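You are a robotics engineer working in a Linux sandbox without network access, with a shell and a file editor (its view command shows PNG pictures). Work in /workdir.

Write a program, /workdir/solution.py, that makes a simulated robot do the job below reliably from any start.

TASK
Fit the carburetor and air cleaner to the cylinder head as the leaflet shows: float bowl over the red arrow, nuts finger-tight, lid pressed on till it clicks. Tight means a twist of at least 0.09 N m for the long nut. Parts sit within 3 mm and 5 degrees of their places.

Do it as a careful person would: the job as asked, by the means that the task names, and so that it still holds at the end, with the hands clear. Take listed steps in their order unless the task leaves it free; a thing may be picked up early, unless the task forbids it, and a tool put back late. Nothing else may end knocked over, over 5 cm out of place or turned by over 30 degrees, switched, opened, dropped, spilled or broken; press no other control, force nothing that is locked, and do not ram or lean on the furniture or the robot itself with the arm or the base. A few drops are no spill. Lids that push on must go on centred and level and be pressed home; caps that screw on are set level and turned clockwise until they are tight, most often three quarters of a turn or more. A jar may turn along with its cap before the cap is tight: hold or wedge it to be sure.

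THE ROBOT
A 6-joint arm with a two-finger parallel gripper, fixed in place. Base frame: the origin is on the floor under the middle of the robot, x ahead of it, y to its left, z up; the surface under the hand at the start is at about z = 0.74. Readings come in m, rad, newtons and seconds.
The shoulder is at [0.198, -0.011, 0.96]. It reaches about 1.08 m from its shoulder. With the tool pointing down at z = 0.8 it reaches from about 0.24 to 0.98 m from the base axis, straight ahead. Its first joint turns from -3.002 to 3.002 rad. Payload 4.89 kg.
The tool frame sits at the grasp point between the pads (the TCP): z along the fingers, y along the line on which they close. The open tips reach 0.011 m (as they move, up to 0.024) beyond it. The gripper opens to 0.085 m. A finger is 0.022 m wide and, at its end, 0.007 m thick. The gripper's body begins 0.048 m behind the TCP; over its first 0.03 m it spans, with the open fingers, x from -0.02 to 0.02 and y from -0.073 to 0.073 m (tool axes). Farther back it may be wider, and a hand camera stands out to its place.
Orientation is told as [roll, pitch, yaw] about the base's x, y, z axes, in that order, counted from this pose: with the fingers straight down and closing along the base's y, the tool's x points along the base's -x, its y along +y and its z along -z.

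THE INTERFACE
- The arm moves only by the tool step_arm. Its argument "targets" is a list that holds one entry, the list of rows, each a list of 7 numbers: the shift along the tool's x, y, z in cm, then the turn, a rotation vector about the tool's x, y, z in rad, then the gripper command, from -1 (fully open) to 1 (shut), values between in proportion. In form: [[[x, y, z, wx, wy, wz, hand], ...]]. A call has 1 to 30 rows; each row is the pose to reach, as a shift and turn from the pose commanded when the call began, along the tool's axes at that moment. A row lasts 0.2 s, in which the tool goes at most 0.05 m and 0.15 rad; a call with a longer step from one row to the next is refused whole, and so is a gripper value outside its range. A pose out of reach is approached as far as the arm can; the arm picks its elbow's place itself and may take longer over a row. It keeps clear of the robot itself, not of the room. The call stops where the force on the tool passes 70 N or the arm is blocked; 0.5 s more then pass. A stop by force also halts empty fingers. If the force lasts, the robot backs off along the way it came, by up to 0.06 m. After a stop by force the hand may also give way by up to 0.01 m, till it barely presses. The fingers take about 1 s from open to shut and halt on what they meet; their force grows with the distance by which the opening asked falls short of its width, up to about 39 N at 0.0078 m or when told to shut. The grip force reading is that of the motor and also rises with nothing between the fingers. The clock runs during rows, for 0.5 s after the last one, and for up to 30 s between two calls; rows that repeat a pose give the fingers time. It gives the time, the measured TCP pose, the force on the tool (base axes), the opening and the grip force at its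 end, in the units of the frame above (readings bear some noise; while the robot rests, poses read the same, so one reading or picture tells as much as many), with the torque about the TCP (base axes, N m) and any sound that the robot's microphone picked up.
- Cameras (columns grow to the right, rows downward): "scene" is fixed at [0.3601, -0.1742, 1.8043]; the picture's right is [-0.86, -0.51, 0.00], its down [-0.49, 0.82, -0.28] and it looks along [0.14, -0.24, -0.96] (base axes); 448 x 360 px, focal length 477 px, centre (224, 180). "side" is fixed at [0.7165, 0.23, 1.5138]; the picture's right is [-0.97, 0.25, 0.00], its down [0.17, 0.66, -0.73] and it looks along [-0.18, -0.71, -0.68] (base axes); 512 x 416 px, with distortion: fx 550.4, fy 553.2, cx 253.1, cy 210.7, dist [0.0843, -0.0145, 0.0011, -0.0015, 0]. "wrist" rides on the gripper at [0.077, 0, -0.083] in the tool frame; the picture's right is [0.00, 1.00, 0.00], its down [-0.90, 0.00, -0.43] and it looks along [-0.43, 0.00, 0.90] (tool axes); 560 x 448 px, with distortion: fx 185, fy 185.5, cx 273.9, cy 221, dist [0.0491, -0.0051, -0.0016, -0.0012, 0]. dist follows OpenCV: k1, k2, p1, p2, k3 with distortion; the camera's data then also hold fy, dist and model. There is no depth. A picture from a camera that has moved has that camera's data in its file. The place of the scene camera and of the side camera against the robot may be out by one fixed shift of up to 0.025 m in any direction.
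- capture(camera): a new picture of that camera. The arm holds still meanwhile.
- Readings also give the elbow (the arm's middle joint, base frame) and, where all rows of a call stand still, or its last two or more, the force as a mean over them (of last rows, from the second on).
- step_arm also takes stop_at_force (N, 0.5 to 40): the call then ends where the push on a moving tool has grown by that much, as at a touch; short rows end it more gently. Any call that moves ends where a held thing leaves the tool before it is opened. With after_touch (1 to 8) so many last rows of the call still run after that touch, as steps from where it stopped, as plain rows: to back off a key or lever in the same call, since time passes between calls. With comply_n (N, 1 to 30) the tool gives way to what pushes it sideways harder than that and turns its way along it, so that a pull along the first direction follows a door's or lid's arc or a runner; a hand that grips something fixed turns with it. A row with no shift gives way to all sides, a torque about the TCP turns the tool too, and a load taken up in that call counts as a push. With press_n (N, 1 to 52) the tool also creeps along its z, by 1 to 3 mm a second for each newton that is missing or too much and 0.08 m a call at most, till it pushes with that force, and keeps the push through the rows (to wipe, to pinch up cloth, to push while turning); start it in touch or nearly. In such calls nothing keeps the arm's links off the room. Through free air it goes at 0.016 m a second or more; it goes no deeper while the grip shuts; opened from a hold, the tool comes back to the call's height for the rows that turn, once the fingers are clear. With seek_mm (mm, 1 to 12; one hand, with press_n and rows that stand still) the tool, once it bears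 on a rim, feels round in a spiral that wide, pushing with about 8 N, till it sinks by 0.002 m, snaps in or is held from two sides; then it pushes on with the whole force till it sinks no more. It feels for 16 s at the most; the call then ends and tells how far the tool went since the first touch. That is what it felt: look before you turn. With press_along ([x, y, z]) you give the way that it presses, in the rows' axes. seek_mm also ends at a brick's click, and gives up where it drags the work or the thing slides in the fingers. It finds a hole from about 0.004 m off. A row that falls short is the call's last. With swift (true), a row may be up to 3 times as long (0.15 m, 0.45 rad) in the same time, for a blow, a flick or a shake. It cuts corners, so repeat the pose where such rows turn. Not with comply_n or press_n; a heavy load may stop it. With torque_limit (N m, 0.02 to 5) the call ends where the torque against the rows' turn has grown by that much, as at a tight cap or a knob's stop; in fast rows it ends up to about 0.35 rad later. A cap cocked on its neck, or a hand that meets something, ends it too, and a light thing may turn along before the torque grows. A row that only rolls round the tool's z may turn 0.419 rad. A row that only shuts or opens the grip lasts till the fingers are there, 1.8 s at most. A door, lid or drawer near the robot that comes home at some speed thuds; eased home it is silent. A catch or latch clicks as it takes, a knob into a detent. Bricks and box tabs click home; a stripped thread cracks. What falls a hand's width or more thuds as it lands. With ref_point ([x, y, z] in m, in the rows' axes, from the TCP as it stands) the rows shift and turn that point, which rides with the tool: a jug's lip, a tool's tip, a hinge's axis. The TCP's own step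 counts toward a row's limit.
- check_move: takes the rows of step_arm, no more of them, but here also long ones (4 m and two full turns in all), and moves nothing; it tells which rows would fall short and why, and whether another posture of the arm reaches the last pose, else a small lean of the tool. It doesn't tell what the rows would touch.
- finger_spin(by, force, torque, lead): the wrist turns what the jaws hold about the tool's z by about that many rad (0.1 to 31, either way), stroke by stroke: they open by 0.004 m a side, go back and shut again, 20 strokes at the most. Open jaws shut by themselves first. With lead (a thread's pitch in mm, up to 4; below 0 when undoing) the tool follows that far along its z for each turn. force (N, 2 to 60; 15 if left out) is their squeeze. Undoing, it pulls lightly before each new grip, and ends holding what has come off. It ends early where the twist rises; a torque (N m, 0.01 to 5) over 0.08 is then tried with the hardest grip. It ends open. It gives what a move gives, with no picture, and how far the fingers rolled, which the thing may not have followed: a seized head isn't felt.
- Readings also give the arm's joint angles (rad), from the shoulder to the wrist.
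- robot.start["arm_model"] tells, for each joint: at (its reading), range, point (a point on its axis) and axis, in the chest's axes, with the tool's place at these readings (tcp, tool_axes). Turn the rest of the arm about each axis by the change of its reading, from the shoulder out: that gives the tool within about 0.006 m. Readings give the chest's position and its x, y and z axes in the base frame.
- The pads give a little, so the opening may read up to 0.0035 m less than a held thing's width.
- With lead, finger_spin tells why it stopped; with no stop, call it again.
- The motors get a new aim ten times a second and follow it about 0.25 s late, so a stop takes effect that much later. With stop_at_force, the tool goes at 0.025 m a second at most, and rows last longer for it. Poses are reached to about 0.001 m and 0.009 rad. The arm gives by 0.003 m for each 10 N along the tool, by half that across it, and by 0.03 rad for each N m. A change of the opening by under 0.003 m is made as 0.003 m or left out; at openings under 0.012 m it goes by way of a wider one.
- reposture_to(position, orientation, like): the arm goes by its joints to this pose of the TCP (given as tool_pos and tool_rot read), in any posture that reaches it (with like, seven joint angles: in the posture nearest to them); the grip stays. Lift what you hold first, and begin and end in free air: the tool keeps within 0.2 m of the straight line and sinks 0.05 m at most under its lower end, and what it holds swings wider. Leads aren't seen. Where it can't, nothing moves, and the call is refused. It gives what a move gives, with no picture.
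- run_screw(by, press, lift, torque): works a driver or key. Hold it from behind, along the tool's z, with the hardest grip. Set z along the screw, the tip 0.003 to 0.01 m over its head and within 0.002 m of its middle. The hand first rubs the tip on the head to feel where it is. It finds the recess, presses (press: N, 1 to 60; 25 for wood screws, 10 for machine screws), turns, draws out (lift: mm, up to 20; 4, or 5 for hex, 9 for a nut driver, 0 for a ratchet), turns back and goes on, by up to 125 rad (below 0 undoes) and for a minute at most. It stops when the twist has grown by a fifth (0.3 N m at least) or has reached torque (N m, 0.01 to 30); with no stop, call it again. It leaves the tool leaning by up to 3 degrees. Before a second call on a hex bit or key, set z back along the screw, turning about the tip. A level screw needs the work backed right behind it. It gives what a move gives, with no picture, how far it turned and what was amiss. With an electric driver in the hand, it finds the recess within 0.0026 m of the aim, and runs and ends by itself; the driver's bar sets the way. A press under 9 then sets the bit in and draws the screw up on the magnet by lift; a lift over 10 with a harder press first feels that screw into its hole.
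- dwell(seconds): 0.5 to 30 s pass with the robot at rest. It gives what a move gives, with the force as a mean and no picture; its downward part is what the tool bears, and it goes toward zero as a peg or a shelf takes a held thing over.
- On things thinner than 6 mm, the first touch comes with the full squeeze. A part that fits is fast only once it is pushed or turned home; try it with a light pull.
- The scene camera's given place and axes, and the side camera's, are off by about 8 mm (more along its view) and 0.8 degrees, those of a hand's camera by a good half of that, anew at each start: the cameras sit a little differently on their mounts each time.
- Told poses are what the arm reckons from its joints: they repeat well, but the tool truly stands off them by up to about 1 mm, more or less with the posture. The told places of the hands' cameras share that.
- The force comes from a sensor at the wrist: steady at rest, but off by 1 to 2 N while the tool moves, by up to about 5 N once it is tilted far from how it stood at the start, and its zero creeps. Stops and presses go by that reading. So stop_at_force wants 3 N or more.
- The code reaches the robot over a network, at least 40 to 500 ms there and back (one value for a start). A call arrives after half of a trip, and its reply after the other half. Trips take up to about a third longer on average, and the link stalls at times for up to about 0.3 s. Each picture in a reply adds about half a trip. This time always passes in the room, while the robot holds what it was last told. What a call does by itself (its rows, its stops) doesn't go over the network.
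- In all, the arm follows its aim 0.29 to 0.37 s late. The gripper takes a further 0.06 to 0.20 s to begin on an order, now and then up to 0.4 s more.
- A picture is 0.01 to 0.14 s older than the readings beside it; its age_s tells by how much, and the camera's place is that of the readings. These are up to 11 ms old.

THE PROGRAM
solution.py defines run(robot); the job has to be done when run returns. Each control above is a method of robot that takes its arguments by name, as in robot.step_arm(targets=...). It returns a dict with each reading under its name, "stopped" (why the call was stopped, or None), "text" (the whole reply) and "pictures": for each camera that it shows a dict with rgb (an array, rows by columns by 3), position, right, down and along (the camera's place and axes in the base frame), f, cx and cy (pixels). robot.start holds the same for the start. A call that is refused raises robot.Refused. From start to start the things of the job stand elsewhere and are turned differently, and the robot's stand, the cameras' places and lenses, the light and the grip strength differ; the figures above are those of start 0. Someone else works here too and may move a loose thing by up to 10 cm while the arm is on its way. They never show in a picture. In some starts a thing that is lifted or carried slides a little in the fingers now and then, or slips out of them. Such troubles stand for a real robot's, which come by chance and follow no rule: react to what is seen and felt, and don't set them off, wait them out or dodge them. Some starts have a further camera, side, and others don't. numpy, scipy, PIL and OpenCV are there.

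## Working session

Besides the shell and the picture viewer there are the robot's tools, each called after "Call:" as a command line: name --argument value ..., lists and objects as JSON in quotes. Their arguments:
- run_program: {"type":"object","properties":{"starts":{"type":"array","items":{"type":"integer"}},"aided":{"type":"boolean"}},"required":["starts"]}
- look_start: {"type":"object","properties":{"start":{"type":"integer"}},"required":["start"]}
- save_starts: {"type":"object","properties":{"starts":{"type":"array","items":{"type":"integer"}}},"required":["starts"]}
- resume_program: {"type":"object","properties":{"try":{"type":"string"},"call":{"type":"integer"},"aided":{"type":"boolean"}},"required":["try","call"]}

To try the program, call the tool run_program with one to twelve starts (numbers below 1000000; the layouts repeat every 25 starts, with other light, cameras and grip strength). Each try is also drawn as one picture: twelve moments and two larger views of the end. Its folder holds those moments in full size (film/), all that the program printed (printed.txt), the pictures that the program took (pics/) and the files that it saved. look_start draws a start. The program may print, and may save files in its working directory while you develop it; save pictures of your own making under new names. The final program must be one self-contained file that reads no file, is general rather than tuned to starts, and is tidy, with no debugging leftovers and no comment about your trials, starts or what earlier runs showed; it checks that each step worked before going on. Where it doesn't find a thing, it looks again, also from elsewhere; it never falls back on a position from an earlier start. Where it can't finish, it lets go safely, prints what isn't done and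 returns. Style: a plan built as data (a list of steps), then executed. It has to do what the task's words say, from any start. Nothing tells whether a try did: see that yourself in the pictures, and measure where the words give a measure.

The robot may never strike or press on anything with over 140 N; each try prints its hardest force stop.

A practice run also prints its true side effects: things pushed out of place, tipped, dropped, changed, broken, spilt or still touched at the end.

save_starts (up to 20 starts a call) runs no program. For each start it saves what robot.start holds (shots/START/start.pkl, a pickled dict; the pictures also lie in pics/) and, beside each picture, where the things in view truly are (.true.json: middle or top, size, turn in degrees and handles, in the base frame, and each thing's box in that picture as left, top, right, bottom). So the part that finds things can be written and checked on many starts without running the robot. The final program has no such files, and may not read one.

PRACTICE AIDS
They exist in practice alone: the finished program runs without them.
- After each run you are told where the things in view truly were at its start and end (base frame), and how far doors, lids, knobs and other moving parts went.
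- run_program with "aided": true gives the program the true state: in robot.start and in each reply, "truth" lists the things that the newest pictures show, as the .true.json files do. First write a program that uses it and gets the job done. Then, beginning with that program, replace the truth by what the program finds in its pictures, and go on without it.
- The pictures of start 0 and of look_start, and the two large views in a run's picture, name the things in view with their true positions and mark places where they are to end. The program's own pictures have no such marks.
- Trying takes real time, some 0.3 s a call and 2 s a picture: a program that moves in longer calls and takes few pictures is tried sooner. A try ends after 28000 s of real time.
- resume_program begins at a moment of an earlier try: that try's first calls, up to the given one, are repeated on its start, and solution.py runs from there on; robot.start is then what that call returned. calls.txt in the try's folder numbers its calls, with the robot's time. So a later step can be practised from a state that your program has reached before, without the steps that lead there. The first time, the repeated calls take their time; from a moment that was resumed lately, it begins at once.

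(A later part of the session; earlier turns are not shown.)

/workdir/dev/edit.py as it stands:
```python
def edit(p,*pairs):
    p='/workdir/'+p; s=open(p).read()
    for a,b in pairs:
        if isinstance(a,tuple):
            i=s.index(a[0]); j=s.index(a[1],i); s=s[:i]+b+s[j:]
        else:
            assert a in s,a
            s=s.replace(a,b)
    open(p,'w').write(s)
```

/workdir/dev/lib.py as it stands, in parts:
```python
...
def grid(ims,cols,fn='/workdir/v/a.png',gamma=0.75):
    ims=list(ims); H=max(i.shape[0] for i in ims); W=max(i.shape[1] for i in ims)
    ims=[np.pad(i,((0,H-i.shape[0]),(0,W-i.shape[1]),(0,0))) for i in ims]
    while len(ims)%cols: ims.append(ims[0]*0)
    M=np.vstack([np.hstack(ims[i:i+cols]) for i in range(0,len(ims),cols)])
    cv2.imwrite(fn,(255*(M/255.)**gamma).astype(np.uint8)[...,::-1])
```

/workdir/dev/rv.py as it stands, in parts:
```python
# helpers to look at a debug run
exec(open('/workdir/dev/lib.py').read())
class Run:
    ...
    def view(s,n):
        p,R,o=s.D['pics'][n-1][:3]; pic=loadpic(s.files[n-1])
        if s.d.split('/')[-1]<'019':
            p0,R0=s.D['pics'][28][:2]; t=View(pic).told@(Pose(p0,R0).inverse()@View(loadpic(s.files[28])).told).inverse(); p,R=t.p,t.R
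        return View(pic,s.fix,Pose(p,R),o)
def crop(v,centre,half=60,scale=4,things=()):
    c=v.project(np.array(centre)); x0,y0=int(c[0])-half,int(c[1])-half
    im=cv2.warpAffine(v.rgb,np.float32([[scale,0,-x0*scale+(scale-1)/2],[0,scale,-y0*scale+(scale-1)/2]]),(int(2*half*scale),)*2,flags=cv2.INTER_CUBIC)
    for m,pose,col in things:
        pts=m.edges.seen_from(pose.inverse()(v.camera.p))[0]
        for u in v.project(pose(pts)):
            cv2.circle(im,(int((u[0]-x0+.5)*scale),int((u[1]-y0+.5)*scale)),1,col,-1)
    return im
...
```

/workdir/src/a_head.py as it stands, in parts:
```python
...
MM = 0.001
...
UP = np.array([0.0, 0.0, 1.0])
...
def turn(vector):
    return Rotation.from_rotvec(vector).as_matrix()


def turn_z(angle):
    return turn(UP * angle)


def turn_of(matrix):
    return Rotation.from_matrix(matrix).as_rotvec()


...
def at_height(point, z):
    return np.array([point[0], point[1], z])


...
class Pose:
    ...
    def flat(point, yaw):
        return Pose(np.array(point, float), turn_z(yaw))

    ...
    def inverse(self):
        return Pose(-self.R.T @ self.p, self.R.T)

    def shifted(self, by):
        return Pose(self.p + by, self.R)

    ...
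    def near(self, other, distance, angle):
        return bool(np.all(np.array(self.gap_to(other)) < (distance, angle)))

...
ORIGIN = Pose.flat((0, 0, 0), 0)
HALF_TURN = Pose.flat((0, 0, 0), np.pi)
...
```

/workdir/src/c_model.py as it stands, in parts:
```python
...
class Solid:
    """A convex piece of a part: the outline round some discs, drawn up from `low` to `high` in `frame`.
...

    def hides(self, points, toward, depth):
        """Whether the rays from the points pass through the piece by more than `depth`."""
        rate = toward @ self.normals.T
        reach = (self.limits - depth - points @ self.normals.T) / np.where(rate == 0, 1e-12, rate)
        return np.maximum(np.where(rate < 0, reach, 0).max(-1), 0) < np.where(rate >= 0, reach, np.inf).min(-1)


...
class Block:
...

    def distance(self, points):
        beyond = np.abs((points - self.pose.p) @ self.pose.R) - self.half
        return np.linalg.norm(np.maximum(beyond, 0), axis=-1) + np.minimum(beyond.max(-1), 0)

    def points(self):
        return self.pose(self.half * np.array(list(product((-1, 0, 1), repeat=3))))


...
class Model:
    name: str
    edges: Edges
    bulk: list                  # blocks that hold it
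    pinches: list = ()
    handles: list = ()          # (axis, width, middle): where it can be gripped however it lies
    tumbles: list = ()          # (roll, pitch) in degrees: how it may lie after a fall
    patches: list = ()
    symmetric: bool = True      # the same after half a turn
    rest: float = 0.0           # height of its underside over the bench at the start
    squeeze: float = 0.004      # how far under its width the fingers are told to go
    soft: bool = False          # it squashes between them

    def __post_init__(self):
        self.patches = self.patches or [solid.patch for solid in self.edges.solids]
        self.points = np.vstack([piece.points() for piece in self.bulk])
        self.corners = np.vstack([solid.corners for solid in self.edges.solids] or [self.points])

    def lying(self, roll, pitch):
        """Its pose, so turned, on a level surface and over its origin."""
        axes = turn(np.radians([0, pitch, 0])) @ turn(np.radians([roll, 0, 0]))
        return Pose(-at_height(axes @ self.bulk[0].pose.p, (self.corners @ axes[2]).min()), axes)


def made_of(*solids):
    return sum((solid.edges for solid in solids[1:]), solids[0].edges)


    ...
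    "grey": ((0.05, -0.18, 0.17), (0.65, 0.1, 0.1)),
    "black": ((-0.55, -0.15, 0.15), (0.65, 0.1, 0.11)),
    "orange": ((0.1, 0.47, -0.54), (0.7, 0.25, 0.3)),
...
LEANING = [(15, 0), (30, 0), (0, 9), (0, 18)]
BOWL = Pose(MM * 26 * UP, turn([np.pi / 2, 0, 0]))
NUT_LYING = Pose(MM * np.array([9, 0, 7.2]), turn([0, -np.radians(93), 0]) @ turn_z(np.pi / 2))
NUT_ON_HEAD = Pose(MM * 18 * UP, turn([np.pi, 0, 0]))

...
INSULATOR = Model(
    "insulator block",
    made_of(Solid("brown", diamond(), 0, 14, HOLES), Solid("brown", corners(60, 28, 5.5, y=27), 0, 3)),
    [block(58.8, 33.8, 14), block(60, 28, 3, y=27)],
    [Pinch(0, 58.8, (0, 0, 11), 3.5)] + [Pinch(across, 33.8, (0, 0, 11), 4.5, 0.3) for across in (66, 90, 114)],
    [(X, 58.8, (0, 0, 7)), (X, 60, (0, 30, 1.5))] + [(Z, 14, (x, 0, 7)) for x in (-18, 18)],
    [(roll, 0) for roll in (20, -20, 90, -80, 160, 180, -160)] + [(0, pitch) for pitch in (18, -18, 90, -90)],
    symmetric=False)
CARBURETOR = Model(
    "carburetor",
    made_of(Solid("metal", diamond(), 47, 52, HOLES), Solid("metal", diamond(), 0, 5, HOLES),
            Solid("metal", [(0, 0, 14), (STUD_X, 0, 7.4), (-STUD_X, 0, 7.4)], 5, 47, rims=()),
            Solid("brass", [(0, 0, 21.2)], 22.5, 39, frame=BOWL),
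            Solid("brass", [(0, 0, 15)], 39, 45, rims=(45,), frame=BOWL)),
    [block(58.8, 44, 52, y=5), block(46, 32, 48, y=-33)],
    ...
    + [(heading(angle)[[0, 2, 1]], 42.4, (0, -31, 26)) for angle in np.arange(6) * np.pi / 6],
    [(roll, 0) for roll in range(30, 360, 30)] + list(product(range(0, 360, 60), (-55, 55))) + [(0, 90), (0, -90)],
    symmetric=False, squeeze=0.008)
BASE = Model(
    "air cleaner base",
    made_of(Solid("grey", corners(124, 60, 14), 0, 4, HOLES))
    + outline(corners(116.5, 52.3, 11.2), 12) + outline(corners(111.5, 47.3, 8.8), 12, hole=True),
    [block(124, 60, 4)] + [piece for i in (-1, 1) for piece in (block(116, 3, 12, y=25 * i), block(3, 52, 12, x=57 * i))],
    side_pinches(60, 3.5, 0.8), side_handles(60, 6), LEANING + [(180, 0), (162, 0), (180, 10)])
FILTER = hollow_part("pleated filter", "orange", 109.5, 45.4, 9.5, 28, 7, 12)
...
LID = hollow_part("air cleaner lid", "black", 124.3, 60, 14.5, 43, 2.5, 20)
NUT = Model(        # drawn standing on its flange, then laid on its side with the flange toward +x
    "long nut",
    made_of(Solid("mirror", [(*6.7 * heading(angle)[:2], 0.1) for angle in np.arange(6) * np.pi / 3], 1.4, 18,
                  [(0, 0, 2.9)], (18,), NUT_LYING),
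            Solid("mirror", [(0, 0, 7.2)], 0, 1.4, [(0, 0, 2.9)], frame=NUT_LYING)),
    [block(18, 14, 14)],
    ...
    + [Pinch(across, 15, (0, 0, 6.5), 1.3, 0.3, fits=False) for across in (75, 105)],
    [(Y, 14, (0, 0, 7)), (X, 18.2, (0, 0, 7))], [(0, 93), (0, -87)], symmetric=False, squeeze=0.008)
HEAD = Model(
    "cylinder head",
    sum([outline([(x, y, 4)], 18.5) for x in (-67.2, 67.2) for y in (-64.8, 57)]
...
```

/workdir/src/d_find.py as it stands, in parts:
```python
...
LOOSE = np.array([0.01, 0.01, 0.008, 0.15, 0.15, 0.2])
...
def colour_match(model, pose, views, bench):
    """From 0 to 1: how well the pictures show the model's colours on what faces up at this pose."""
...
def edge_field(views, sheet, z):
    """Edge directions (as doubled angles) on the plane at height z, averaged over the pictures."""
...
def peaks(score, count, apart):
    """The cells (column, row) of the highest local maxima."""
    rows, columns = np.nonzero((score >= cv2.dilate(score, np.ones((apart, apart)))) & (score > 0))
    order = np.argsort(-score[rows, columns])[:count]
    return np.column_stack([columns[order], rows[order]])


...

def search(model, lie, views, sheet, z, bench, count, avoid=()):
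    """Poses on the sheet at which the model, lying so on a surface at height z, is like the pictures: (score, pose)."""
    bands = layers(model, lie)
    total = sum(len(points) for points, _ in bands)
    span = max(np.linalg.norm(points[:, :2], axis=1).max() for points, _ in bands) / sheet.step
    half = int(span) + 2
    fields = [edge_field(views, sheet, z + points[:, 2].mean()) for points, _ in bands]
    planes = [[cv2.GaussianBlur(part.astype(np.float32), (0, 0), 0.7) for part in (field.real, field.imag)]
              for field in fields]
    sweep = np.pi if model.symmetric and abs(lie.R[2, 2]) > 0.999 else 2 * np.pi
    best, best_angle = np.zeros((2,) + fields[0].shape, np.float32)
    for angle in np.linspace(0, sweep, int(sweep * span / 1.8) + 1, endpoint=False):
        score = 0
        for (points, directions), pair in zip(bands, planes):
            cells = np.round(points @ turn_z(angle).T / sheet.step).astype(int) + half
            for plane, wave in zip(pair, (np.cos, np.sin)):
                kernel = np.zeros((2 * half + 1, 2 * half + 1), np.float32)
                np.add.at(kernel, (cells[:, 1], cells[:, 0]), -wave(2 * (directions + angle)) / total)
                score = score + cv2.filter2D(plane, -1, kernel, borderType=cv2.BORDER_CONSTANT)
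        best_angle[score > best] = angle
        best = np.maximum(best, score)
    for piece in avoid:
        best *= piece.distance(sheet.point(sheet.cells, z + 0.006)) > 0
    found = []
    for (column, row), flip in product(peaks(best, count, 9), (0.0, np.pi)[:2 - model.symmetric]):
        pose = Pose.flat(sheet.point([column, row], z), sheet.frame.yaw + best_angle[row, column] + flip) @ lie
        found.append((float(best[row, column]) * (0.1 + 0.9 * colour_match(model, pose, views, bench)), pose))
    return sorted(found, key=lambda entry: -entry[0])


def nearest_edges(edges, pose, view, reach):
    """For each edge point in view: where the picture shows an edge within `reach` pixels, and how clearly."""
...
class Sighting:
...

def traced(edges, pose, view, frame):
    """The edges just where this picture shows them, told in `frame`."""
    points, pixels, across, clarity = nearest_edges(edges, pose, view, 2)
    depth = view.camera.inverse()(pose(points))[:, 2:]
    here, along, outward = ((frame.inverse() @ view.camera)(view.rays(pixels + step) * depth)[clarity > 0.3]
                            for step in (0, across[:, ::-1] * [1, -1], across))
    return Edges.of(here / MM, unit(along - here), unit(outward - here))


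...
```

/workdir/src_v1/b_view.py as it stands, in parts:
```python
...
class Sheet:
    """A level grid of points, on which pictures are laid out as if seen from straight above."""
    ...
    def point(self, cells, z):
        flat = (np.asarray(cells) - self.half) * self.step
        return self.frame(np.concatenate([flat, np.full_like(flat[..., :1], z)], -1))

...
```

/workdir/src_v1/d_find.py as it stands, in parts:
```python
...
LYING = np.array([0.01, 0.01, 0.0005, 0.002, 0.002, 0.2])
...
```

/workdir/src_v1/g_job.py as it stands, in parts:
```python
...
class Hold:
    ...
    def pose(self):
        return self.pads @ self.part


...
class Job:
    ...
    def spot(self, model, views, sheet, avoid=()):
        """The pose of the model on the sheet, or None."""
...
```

View /workdir/v/a.png

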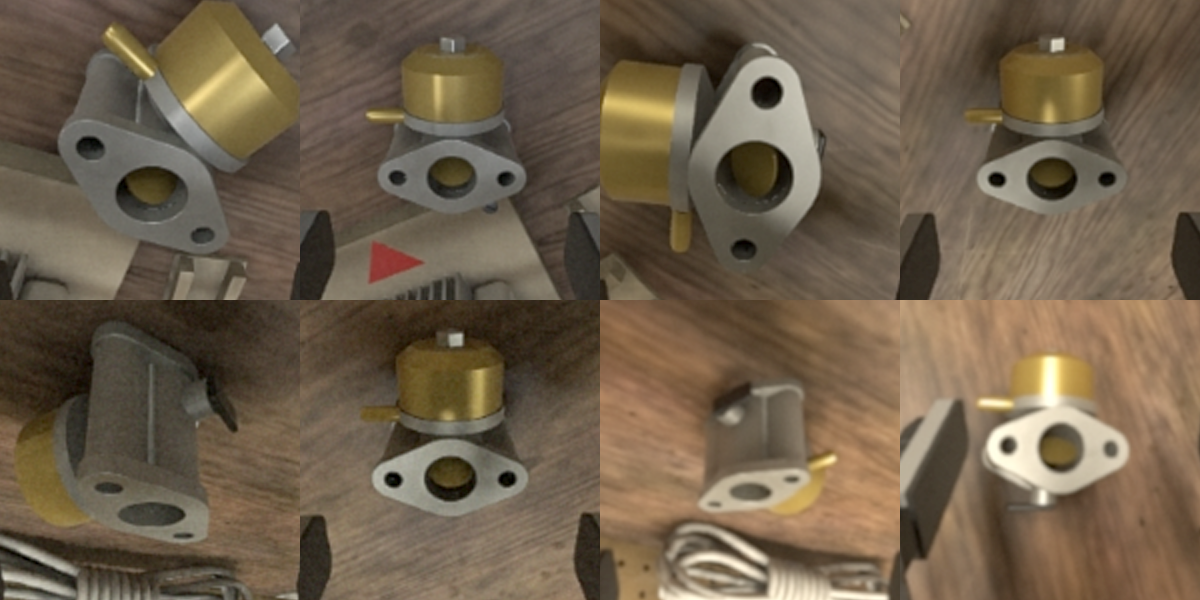

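```bash
cd /workdir && cat > /tmp/ed1.py <<'E'
import sys; sys.path.insert(0,'/workdir/dev')
from edit import edit
edit('src/c_model.py',
('''    def hides(self, points, toward, depth):''','''    def distance(self, points):
        return (points @ self.normals.T - self.limits).max(-1)

    def hides(self, points, toward, depth):'''),
('''    patches: list = ()
''','''    alikes: list = ()           # other poses in which it looks nearly the same
    patches: list = ()
'''),
('''        self.corners = np.vstack([solid.corners for solid in self.edges.solids] or [self.points])
''','''        self.corners = np.vstack([solid.corners for solid in self.edges.solids] or [self.points])
        self.centre = self.bulk[0].pose.p
'''),
(('    def lying(self, roll, pitch):','def made_of'),'''    def resting(self, axes):
        """Its pose, so turned, on a level surface and over its origin."""
        return Pose(-at_height(axes @ self.centre, (self.corners @ axes[2]).min()), axes)

    def lies(self):
        return [self.resting(turn(np.radians([0, pitch, 0])) @ turn(np.radians([roll, 0, 0])))
                for roll, pitch in self.tumbles]


'''),
('''BOWL = Pose(MM * 26 * UP, turn([np.pi / 2, 0, 0]))
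''','''BOWL = Pose(MM * 26 * UP, turn([np.pi / 2, 0, 0]))
INLET = Pose(MM * np.array([0, -20, 34]), turn([0, np.pi / 2, 0]))
'''),
('''for pitch in (18, -18, 90, -90)],
    symmetric=False)''','''for pitch in (18, -18, 90, -90)],
    [HALF_TURN], symmetric=False)'''),
('''rims=(45,), frame=BOWL)),''','''rims=(45,), frame=BOWL),
            Solid("brass", [(0, 0, 2.4)], 20, 34.5, rims=(34.5,), frame=INLET),
            Solid("metal", [(0, -10, 4)], -26, -14, rims=(), frame=BOWL)),'''),
('''    [(roll, 0) for roll in range(30, 360, 30)] + list(product(range(0, 360, 60), (-55, 55))) + [(0, 90), (0, -90)],
    symmetric''','''    list(product(range(-88, 89, 22), range(-66, 67, 22))) + [(0, 90)],
    [Pose(MM * 52 * UP, turn([0, np.pi, 0]))], symmetric'''),
('''[(0, 93), (0, -87)], symmetric=False''','''[(0, 93), (0, -87)],
    [Pose(MM * np.array([x, 0, 0]), turn_z(yaw)) for x, yaw in product((0, -3, 3), (0, np.pi))][1:],
    symmetric=False'''),
('"black": ((-0.55, -0.15, 0.15), (0.65, 0.1, 0.11))','"black": ((-0.7, -0.15, 0.15), (0.8, 0.1, 0.11))'),
)
edit('src/d_find.py',
(('def search(','    bands = layers'),'''def search(model, lie, views, sheet, bench, avoid):
    """The poses on the sheet at which the model, at the height and tilt of `lie`, is most like the pictures."""
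'''),
('edge_field(views, sheet, z + points[:, 2].mean())','edge_field(views, sheet, points[:, 2].mean())'),
('''        best *= piece.distance(sheet.point(sheet.cells, z + 0.006)) > 0''','''        best *= piece.distance(sheet.point(sheet.cells, lie(model.corners)[:, 2].min() + 0.006)) > 0'''),
('peaks(best, count, 9), (0.0','peaks(best, 24, 9), (0.0'),
('sheet.point([column, row], z), sheet','sheet.point([column, row], 0), sheet'),
('''    return sorted(found, key=lambda entry: -entry[0])


def nearest''','''    return sorted(found, key=lambda entry: -entry[0])[:4]


def nearest'''),
('''def traced(''','''def spot(model, lies, views, sheet, bench, slack, avoid=()):
    """The best sighting of the model on the sheet, in any of these lies."""
    guesses = [entry for lie in lies for entry in search(model, lie, views, sheet, bench, avoid)]
    guesses = [pose for _, pose in sorted(guesses, key=lambda entry: -entry[0])[:3 + len(lies)]]
    alikes = [ORIGIN] + [alike for alike in model.alikes if slack is LOOSE or alike.tilt < 0.1]
    found = [Sighting(ORIGIN, 0.0, 0.0)]
    for leaders in (2, 1, 0):
        found += [sighting(model, guess, views, bench, slack) for guess in guesses]
        found.sort(key=lambda seen: -seen.weight)
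        guesses = [seen.pose @ alike for seen in found[:leaders] for alike in alikes]
    return found[0]


def traced('''),
)
E
python3 /tmp/ed1.py && cat > dev/t12.py <<'E'
exec(open('/workdir/dev/rv.py').read())
CASES=(('030_start2',(29,31,32),CARBURETOR,(709,214,779)),('030_start4',(19,21,22),INSULATOR,(730,404,747)),('030_start2',(19,21,22),INSULATOR,(729,518,747)),('030_start4',(44,46,47),FILTER,(871,-347,754)),('030_start4',(54,56,57),LID,(792,-165,761)),('030_start2',(53,55,56),NUT,(627,-275,749)),('030_start2',(39,41,42),BASE,(472,-2,746)),('030_start4',(66,68,69),NUT,(720,-65,749)),('029_start8',(68,69,70),BASE,(507,303,756)),('029_start6',(137,138,139),LID,(941,98,770)),('029_start7',(77,78,79),NUT,(502,-889,747)),('029_start5',(66,67,68),NUT,(565,61,747)))
def one(case):
    d,ns,m,c=case; m=globals()[m]
    r=Run('/workdir/runs/'+d); vs=[r.view(k) for k in ns]; t=time.time(); log=[]
    global sighting
    s0=globals().setdefault('_s0',sighting)
    def sighting(*a): s=s0(*a); log.append(s); return s
    s=spot(m,[l.shifted(UP*r.z) for l in [ORIGIN]+m.lies()],vs,Sheet(np.array(c)*MM,.15,.15,.001 if m is NUT else .002),r.bench,LOOSE)
    log.sort(key=lambda e:-e.weight); other=next(e for e in log if not any(e.pose.near(s.pose@q,.2,.3) for q in ([ORIGIN,HALF_TURN] if m.symmetric else [ORIGIN])))
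    txt=f"{m.name} {time.time()-t:.0f}s col {colour_match(m,s.pose,vs,r.bench):.2f} "+' '.join(f"| {e.weight:.1f} {e.like:.2f} {np.degrees(Rotation.from_matrix(e.pose.R).as_euler('xyz')).round()} low {(e.pose(m.corners)[:,2].min()-r.z)*1000:.1f}" for e in (s,other))
    h=24 if m is NUT else 60 if m in (CARBURETOR,INSULATOR) else 100
    return txt,crop(vs[1],s.pose(m.centre),h,150/h,[(m,s.pose,(0,255,0))])
if __name__=='__main__':
    from multiprocessing import Pool
    cv2.setNumThreads(0)
    nm={id(v):k for k,v in globals().items() if isinstance(v,Model)}
    with Pool(2) as p: R=p.map(one,[(d,ns,nm[id(m)],c) for d,ns,m,c in CASES],1)
    for t,_ in R: print(t)
    grid([i for _,i in R],4)
E
OMP_NUM_THREADS=1 OPENBLAS_NUM_THREADS=1 python3 dev/t12.py 2>&1 | grep -v Warn
```

```text
carburetor 88s col 0.60 | 11.7 0.26 [-48.  -1. -27.] low -0.4 | 11.5 0.26 [-132.    1.  153.] low -0.5
insulator block 9s col 0.38 | 15.2 0.44 [180.  -1.  47.] low -0.7 | 12.0 0.36 [ 179.    0. -133.] low -1.2
insulator block 9s col 0.72 | 18.6 0.56 [   2.    0. -142.] low -3.0 | 17.8 0.52 [-170.    3.   37.] low -4.7
pleated filter 5s col 0.61 | 18.5 0.64 [-180.    0.  150.] low -0.2 | 13.8 0.62 [  0.   0. 150.] low -0.2
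air cleaner lid 8s col 0.49 | 15.0 0.51 [-180.   -0.  178.] low -0.5 | 11.9 0.51 [ -0.   0. 177.] low -0.8
long nut 2s col 0.96 | 15.1 0.68 [ 168.   86. -114.] low 0.0 | 15.0 0.68 [-164.   87.   94.] low -0.0
air cleaner base 9s col 0.98 | 24.6 0.67 [  0.   0. 152.] low -0.7 | 17.3 0.67 [-178.    0.  152.] low -0.6
long nut 2s col 0.99 | 15.9 0.72 [-22.   2.  32.] low -0.4 | 13.9 0.63 [  22.    2. -146.] low -0.4
air cleaner base 9s col 0.99 | 23.3 0.64 [  11.    0. -106.] low 2.2 | 18.5 0.51 [  -3.   14. -105.] low -0.9
air cleaner lid 8s col 0.97 | 23.4 0.74 [90. -1. 91.] low -1.1 | 11.3 0.45 [ 17.   3. -88.] low -4.0
long nut 2s col 0.88 | 13.6 0.61 [ -2.  -1. -88.] low 0.2 | 12.2 0.57 [ 1.  9. 93.] low -1.1
long nut 2s col 0.99 | 13.4 0.61 [ 1. -2. 30.] low -2.3 | 13.0 0.60 [   0.    8. -149.] low -3.4
```

View /workdir/v/a.png

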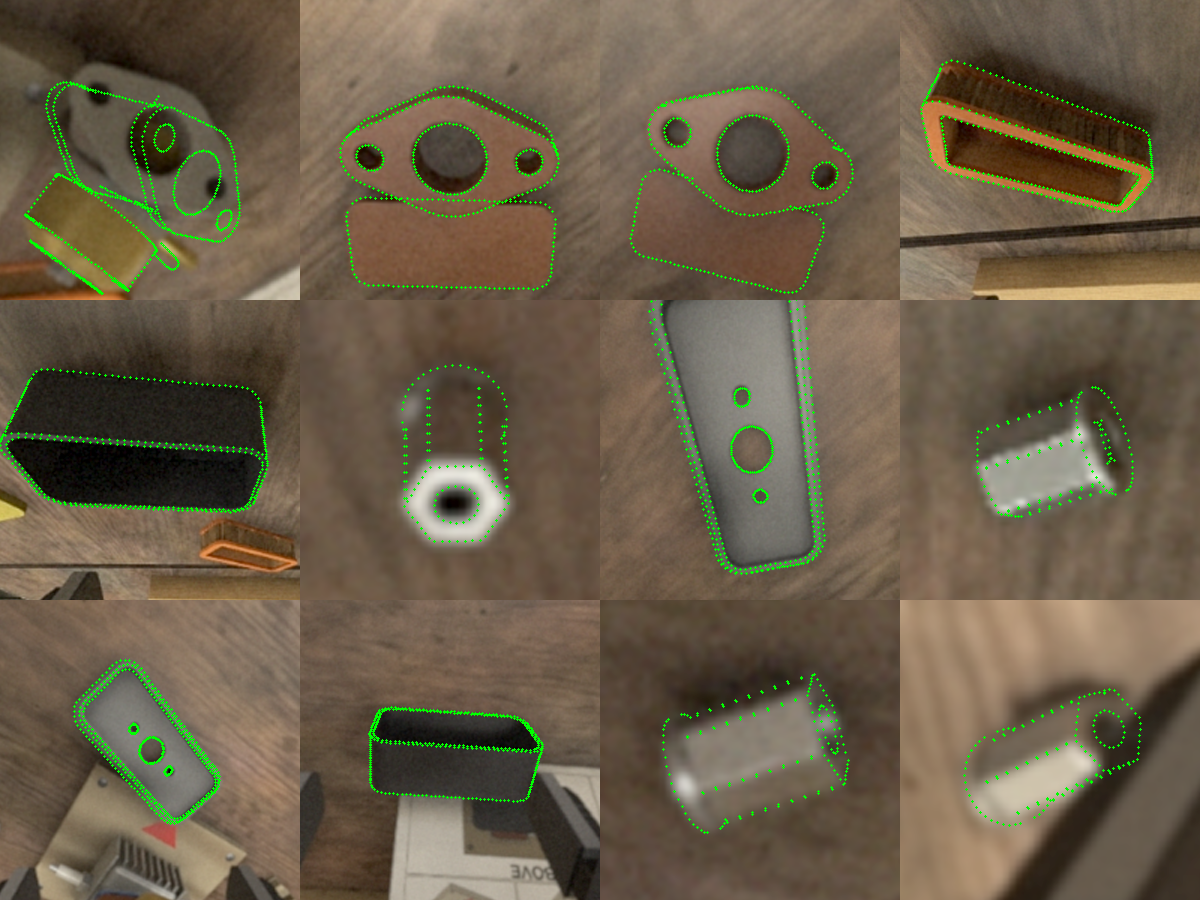

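```bash
cd /workdir && grep -h "PIC\|DROP" runs/030_start2/dbg.txt runs/030_start4/dbg.txt | awk '!s[$3$4$6$7$8]++' | cut -c1-120; cat > /tmp/ed1.py <<'E'
import sys; sys.path.insert(0,'/workdir/dev')
from edit import edit
edit('src/c_model.py',
('''    list(product(range(-88, 89, 22), range(-66, 67, 22))) + [(0, 90)],
    [Pose(MM * 52 * UP, turn([0, np.pi, 0]))], symmetric''','''    list(product(range(-88, 89, 22), range(-60, 61, 30))) + [(0, 90)],
    [BOWL @ Pose.flat((0, 0, 0), angle) @ BOWL.inverse() for angle in np.arange(1, 24) * np.pi / 12],
    symmetric'''),
)
edit('dev/t12.py',("for d,ns,m,c in CASES]","for d,ns,m,c in CASES[eval(sys.argv[1])]]"))
E
python3 /tmp/ed1.py; OMP_NUM_THREADS=1 OPENBLAS_NUM_THREADS=1 python3 dev/t12.py "slice(0,3,2)" 2>&1 | grep -v Warn
```

```text
[111s p17] DROP insulator block end tilt 68.50861468700646
[126s p18] PIC insulator block TRUE (729.0 518.0 747.0) yaw -143 tilt 0
[190s p27] DROP carburetor end tilt 68.7569557229951
[210s p28] PIC carburetor TRUE (709.0 214.0 779.0) yaw 4 tilt 59
[281s p37] DROP air cleaner base end tilt 68.91228176840832
[297s p38] PIC air cleaner base TRUE (472.0 -2.0 746.0) yaw 152 tilt 0
[412s p51] DROP long nut end tilt 45.89181815144012
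[428s p52] PIC long nut TRUE (627.0 -275.0 749.0) yaw 76 tilt 0
[497s p61] DROP port gasket end tilt 0.35245188609534067
[512s p62] PIC port gasket TRUE (712.0 385.0 741.0) yaw -60 tilt 0
[108s p17] DROP insulator block over tilt 110.95678171616274
[123s p18] PIC insulator block TRUE (730.0 404.0 747.0) yaw 47 tilt 180
[192s p27] DROP carburetor over tilt 110.09004200723356
[236s p32] DROP air cleaner base over tilt 73.38113356881205
[251s p33] PIC air cleaner base TRUE (527.0 18.0 746.0) yaw 87 tilt 0
[321s p42] DROP pleated filter over tilt 110.8101435453407
[337s p43] PIC pleated filter 
[412s p52] DROP air cleaner lid over tilt 110.77866840475342
[429s p53] PIC air cleaner lid 
[525s p64] DROP long nut over tilt 87.97642131748638
[544s p65] PIC long nut 
carburetor 73s col 0.64 | 16.0 0.36 [-57. -25.   6.] low -0.2 | 15.4 0.35 [-123.   25. -174.] low -0.2
insulator block 10s col 0.72 | 18.6 0.56 [   2.    0. -142.] low -3.0 | 17.8 0.52 [-170.    3.   37.] low -4.7
```

View /workdir/v/a.png

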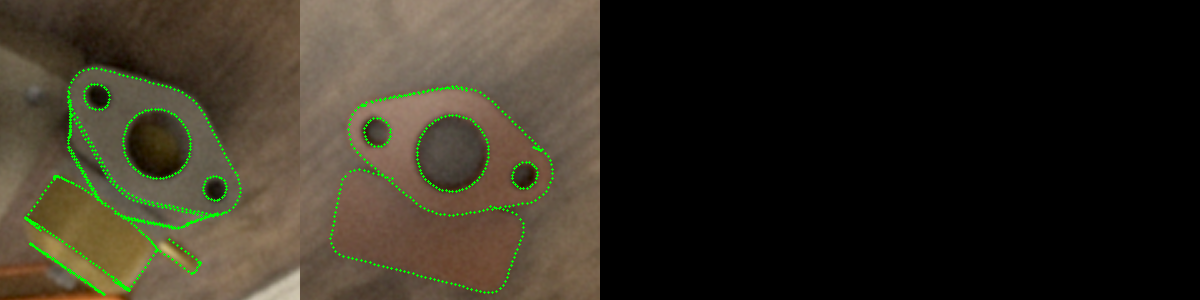

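```bash
cd /workdir && head -3 runs/030_start2/dbg.txt | cut -c1-200; cat > dev/t13.py <<'E'
exec(open('/workdir/dev/rv.py').read())
r=Run('/workdir/runs/030_start2'); m=INSULATOR; c=np.array((729,518,747))*MM
vs=[r.view(k) for k in (19,21,22)]
s=spot(m,[ORIGIN.shifted(UP*r.z)],vs,Sheet(c,.05,.05,.001),r.bench,LYING); print(s.like,s.weight,s.pose.p,r.z)
t=s
for i in range(3): t=sighting(m,t.pose,vs,r.bench,LOOSE); print(t.like,t.weight,t.pose.p,turn_of(t.pose.R))
grid([crop(v,c,60,3,[(m,s.pose,(0,255,0))]) for v in vs]+[crop(v,c,60,3) for v in vs],3)
E
python3 dev/t13.py
```

```text
[68s p12] SURVEY [-1.755  1.442 -1.659 -6.87  -5.507  1.186] 0.7402 (615.3 150.5 740.4) rv(0.001 0.000 -1.569) 0.73 11 missing []
[74s p13] spot insulator block 1 (729.6 516.1 739.8) rv(0.000 0.000 1.561) 0.66 TRUE (717.0 516.0 747.0) yaw 90 tilt 0
[74s p13]   choose (True, 0.05, 0.0588, 'lean', 0.0)
0.5590680926560725 18.609494955707895 [0.7215 0.5278 0.7389] 0.7401527330248314
0.5527675299233743 18.358207760502115 [0.7219 0.5276 0.7379] [ 0.0167 -0.0556 -2.4816]
0.5538083861862956 18.376093306247284 [0.7219 0.5275 0.7379] [ 0.0172 -0.0593 -2.4816]
0.553970165376952 18.38146135334925 [0.7219 0.5275 0.7379] [ 0.0164 -0.0597 -2.4814]
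```

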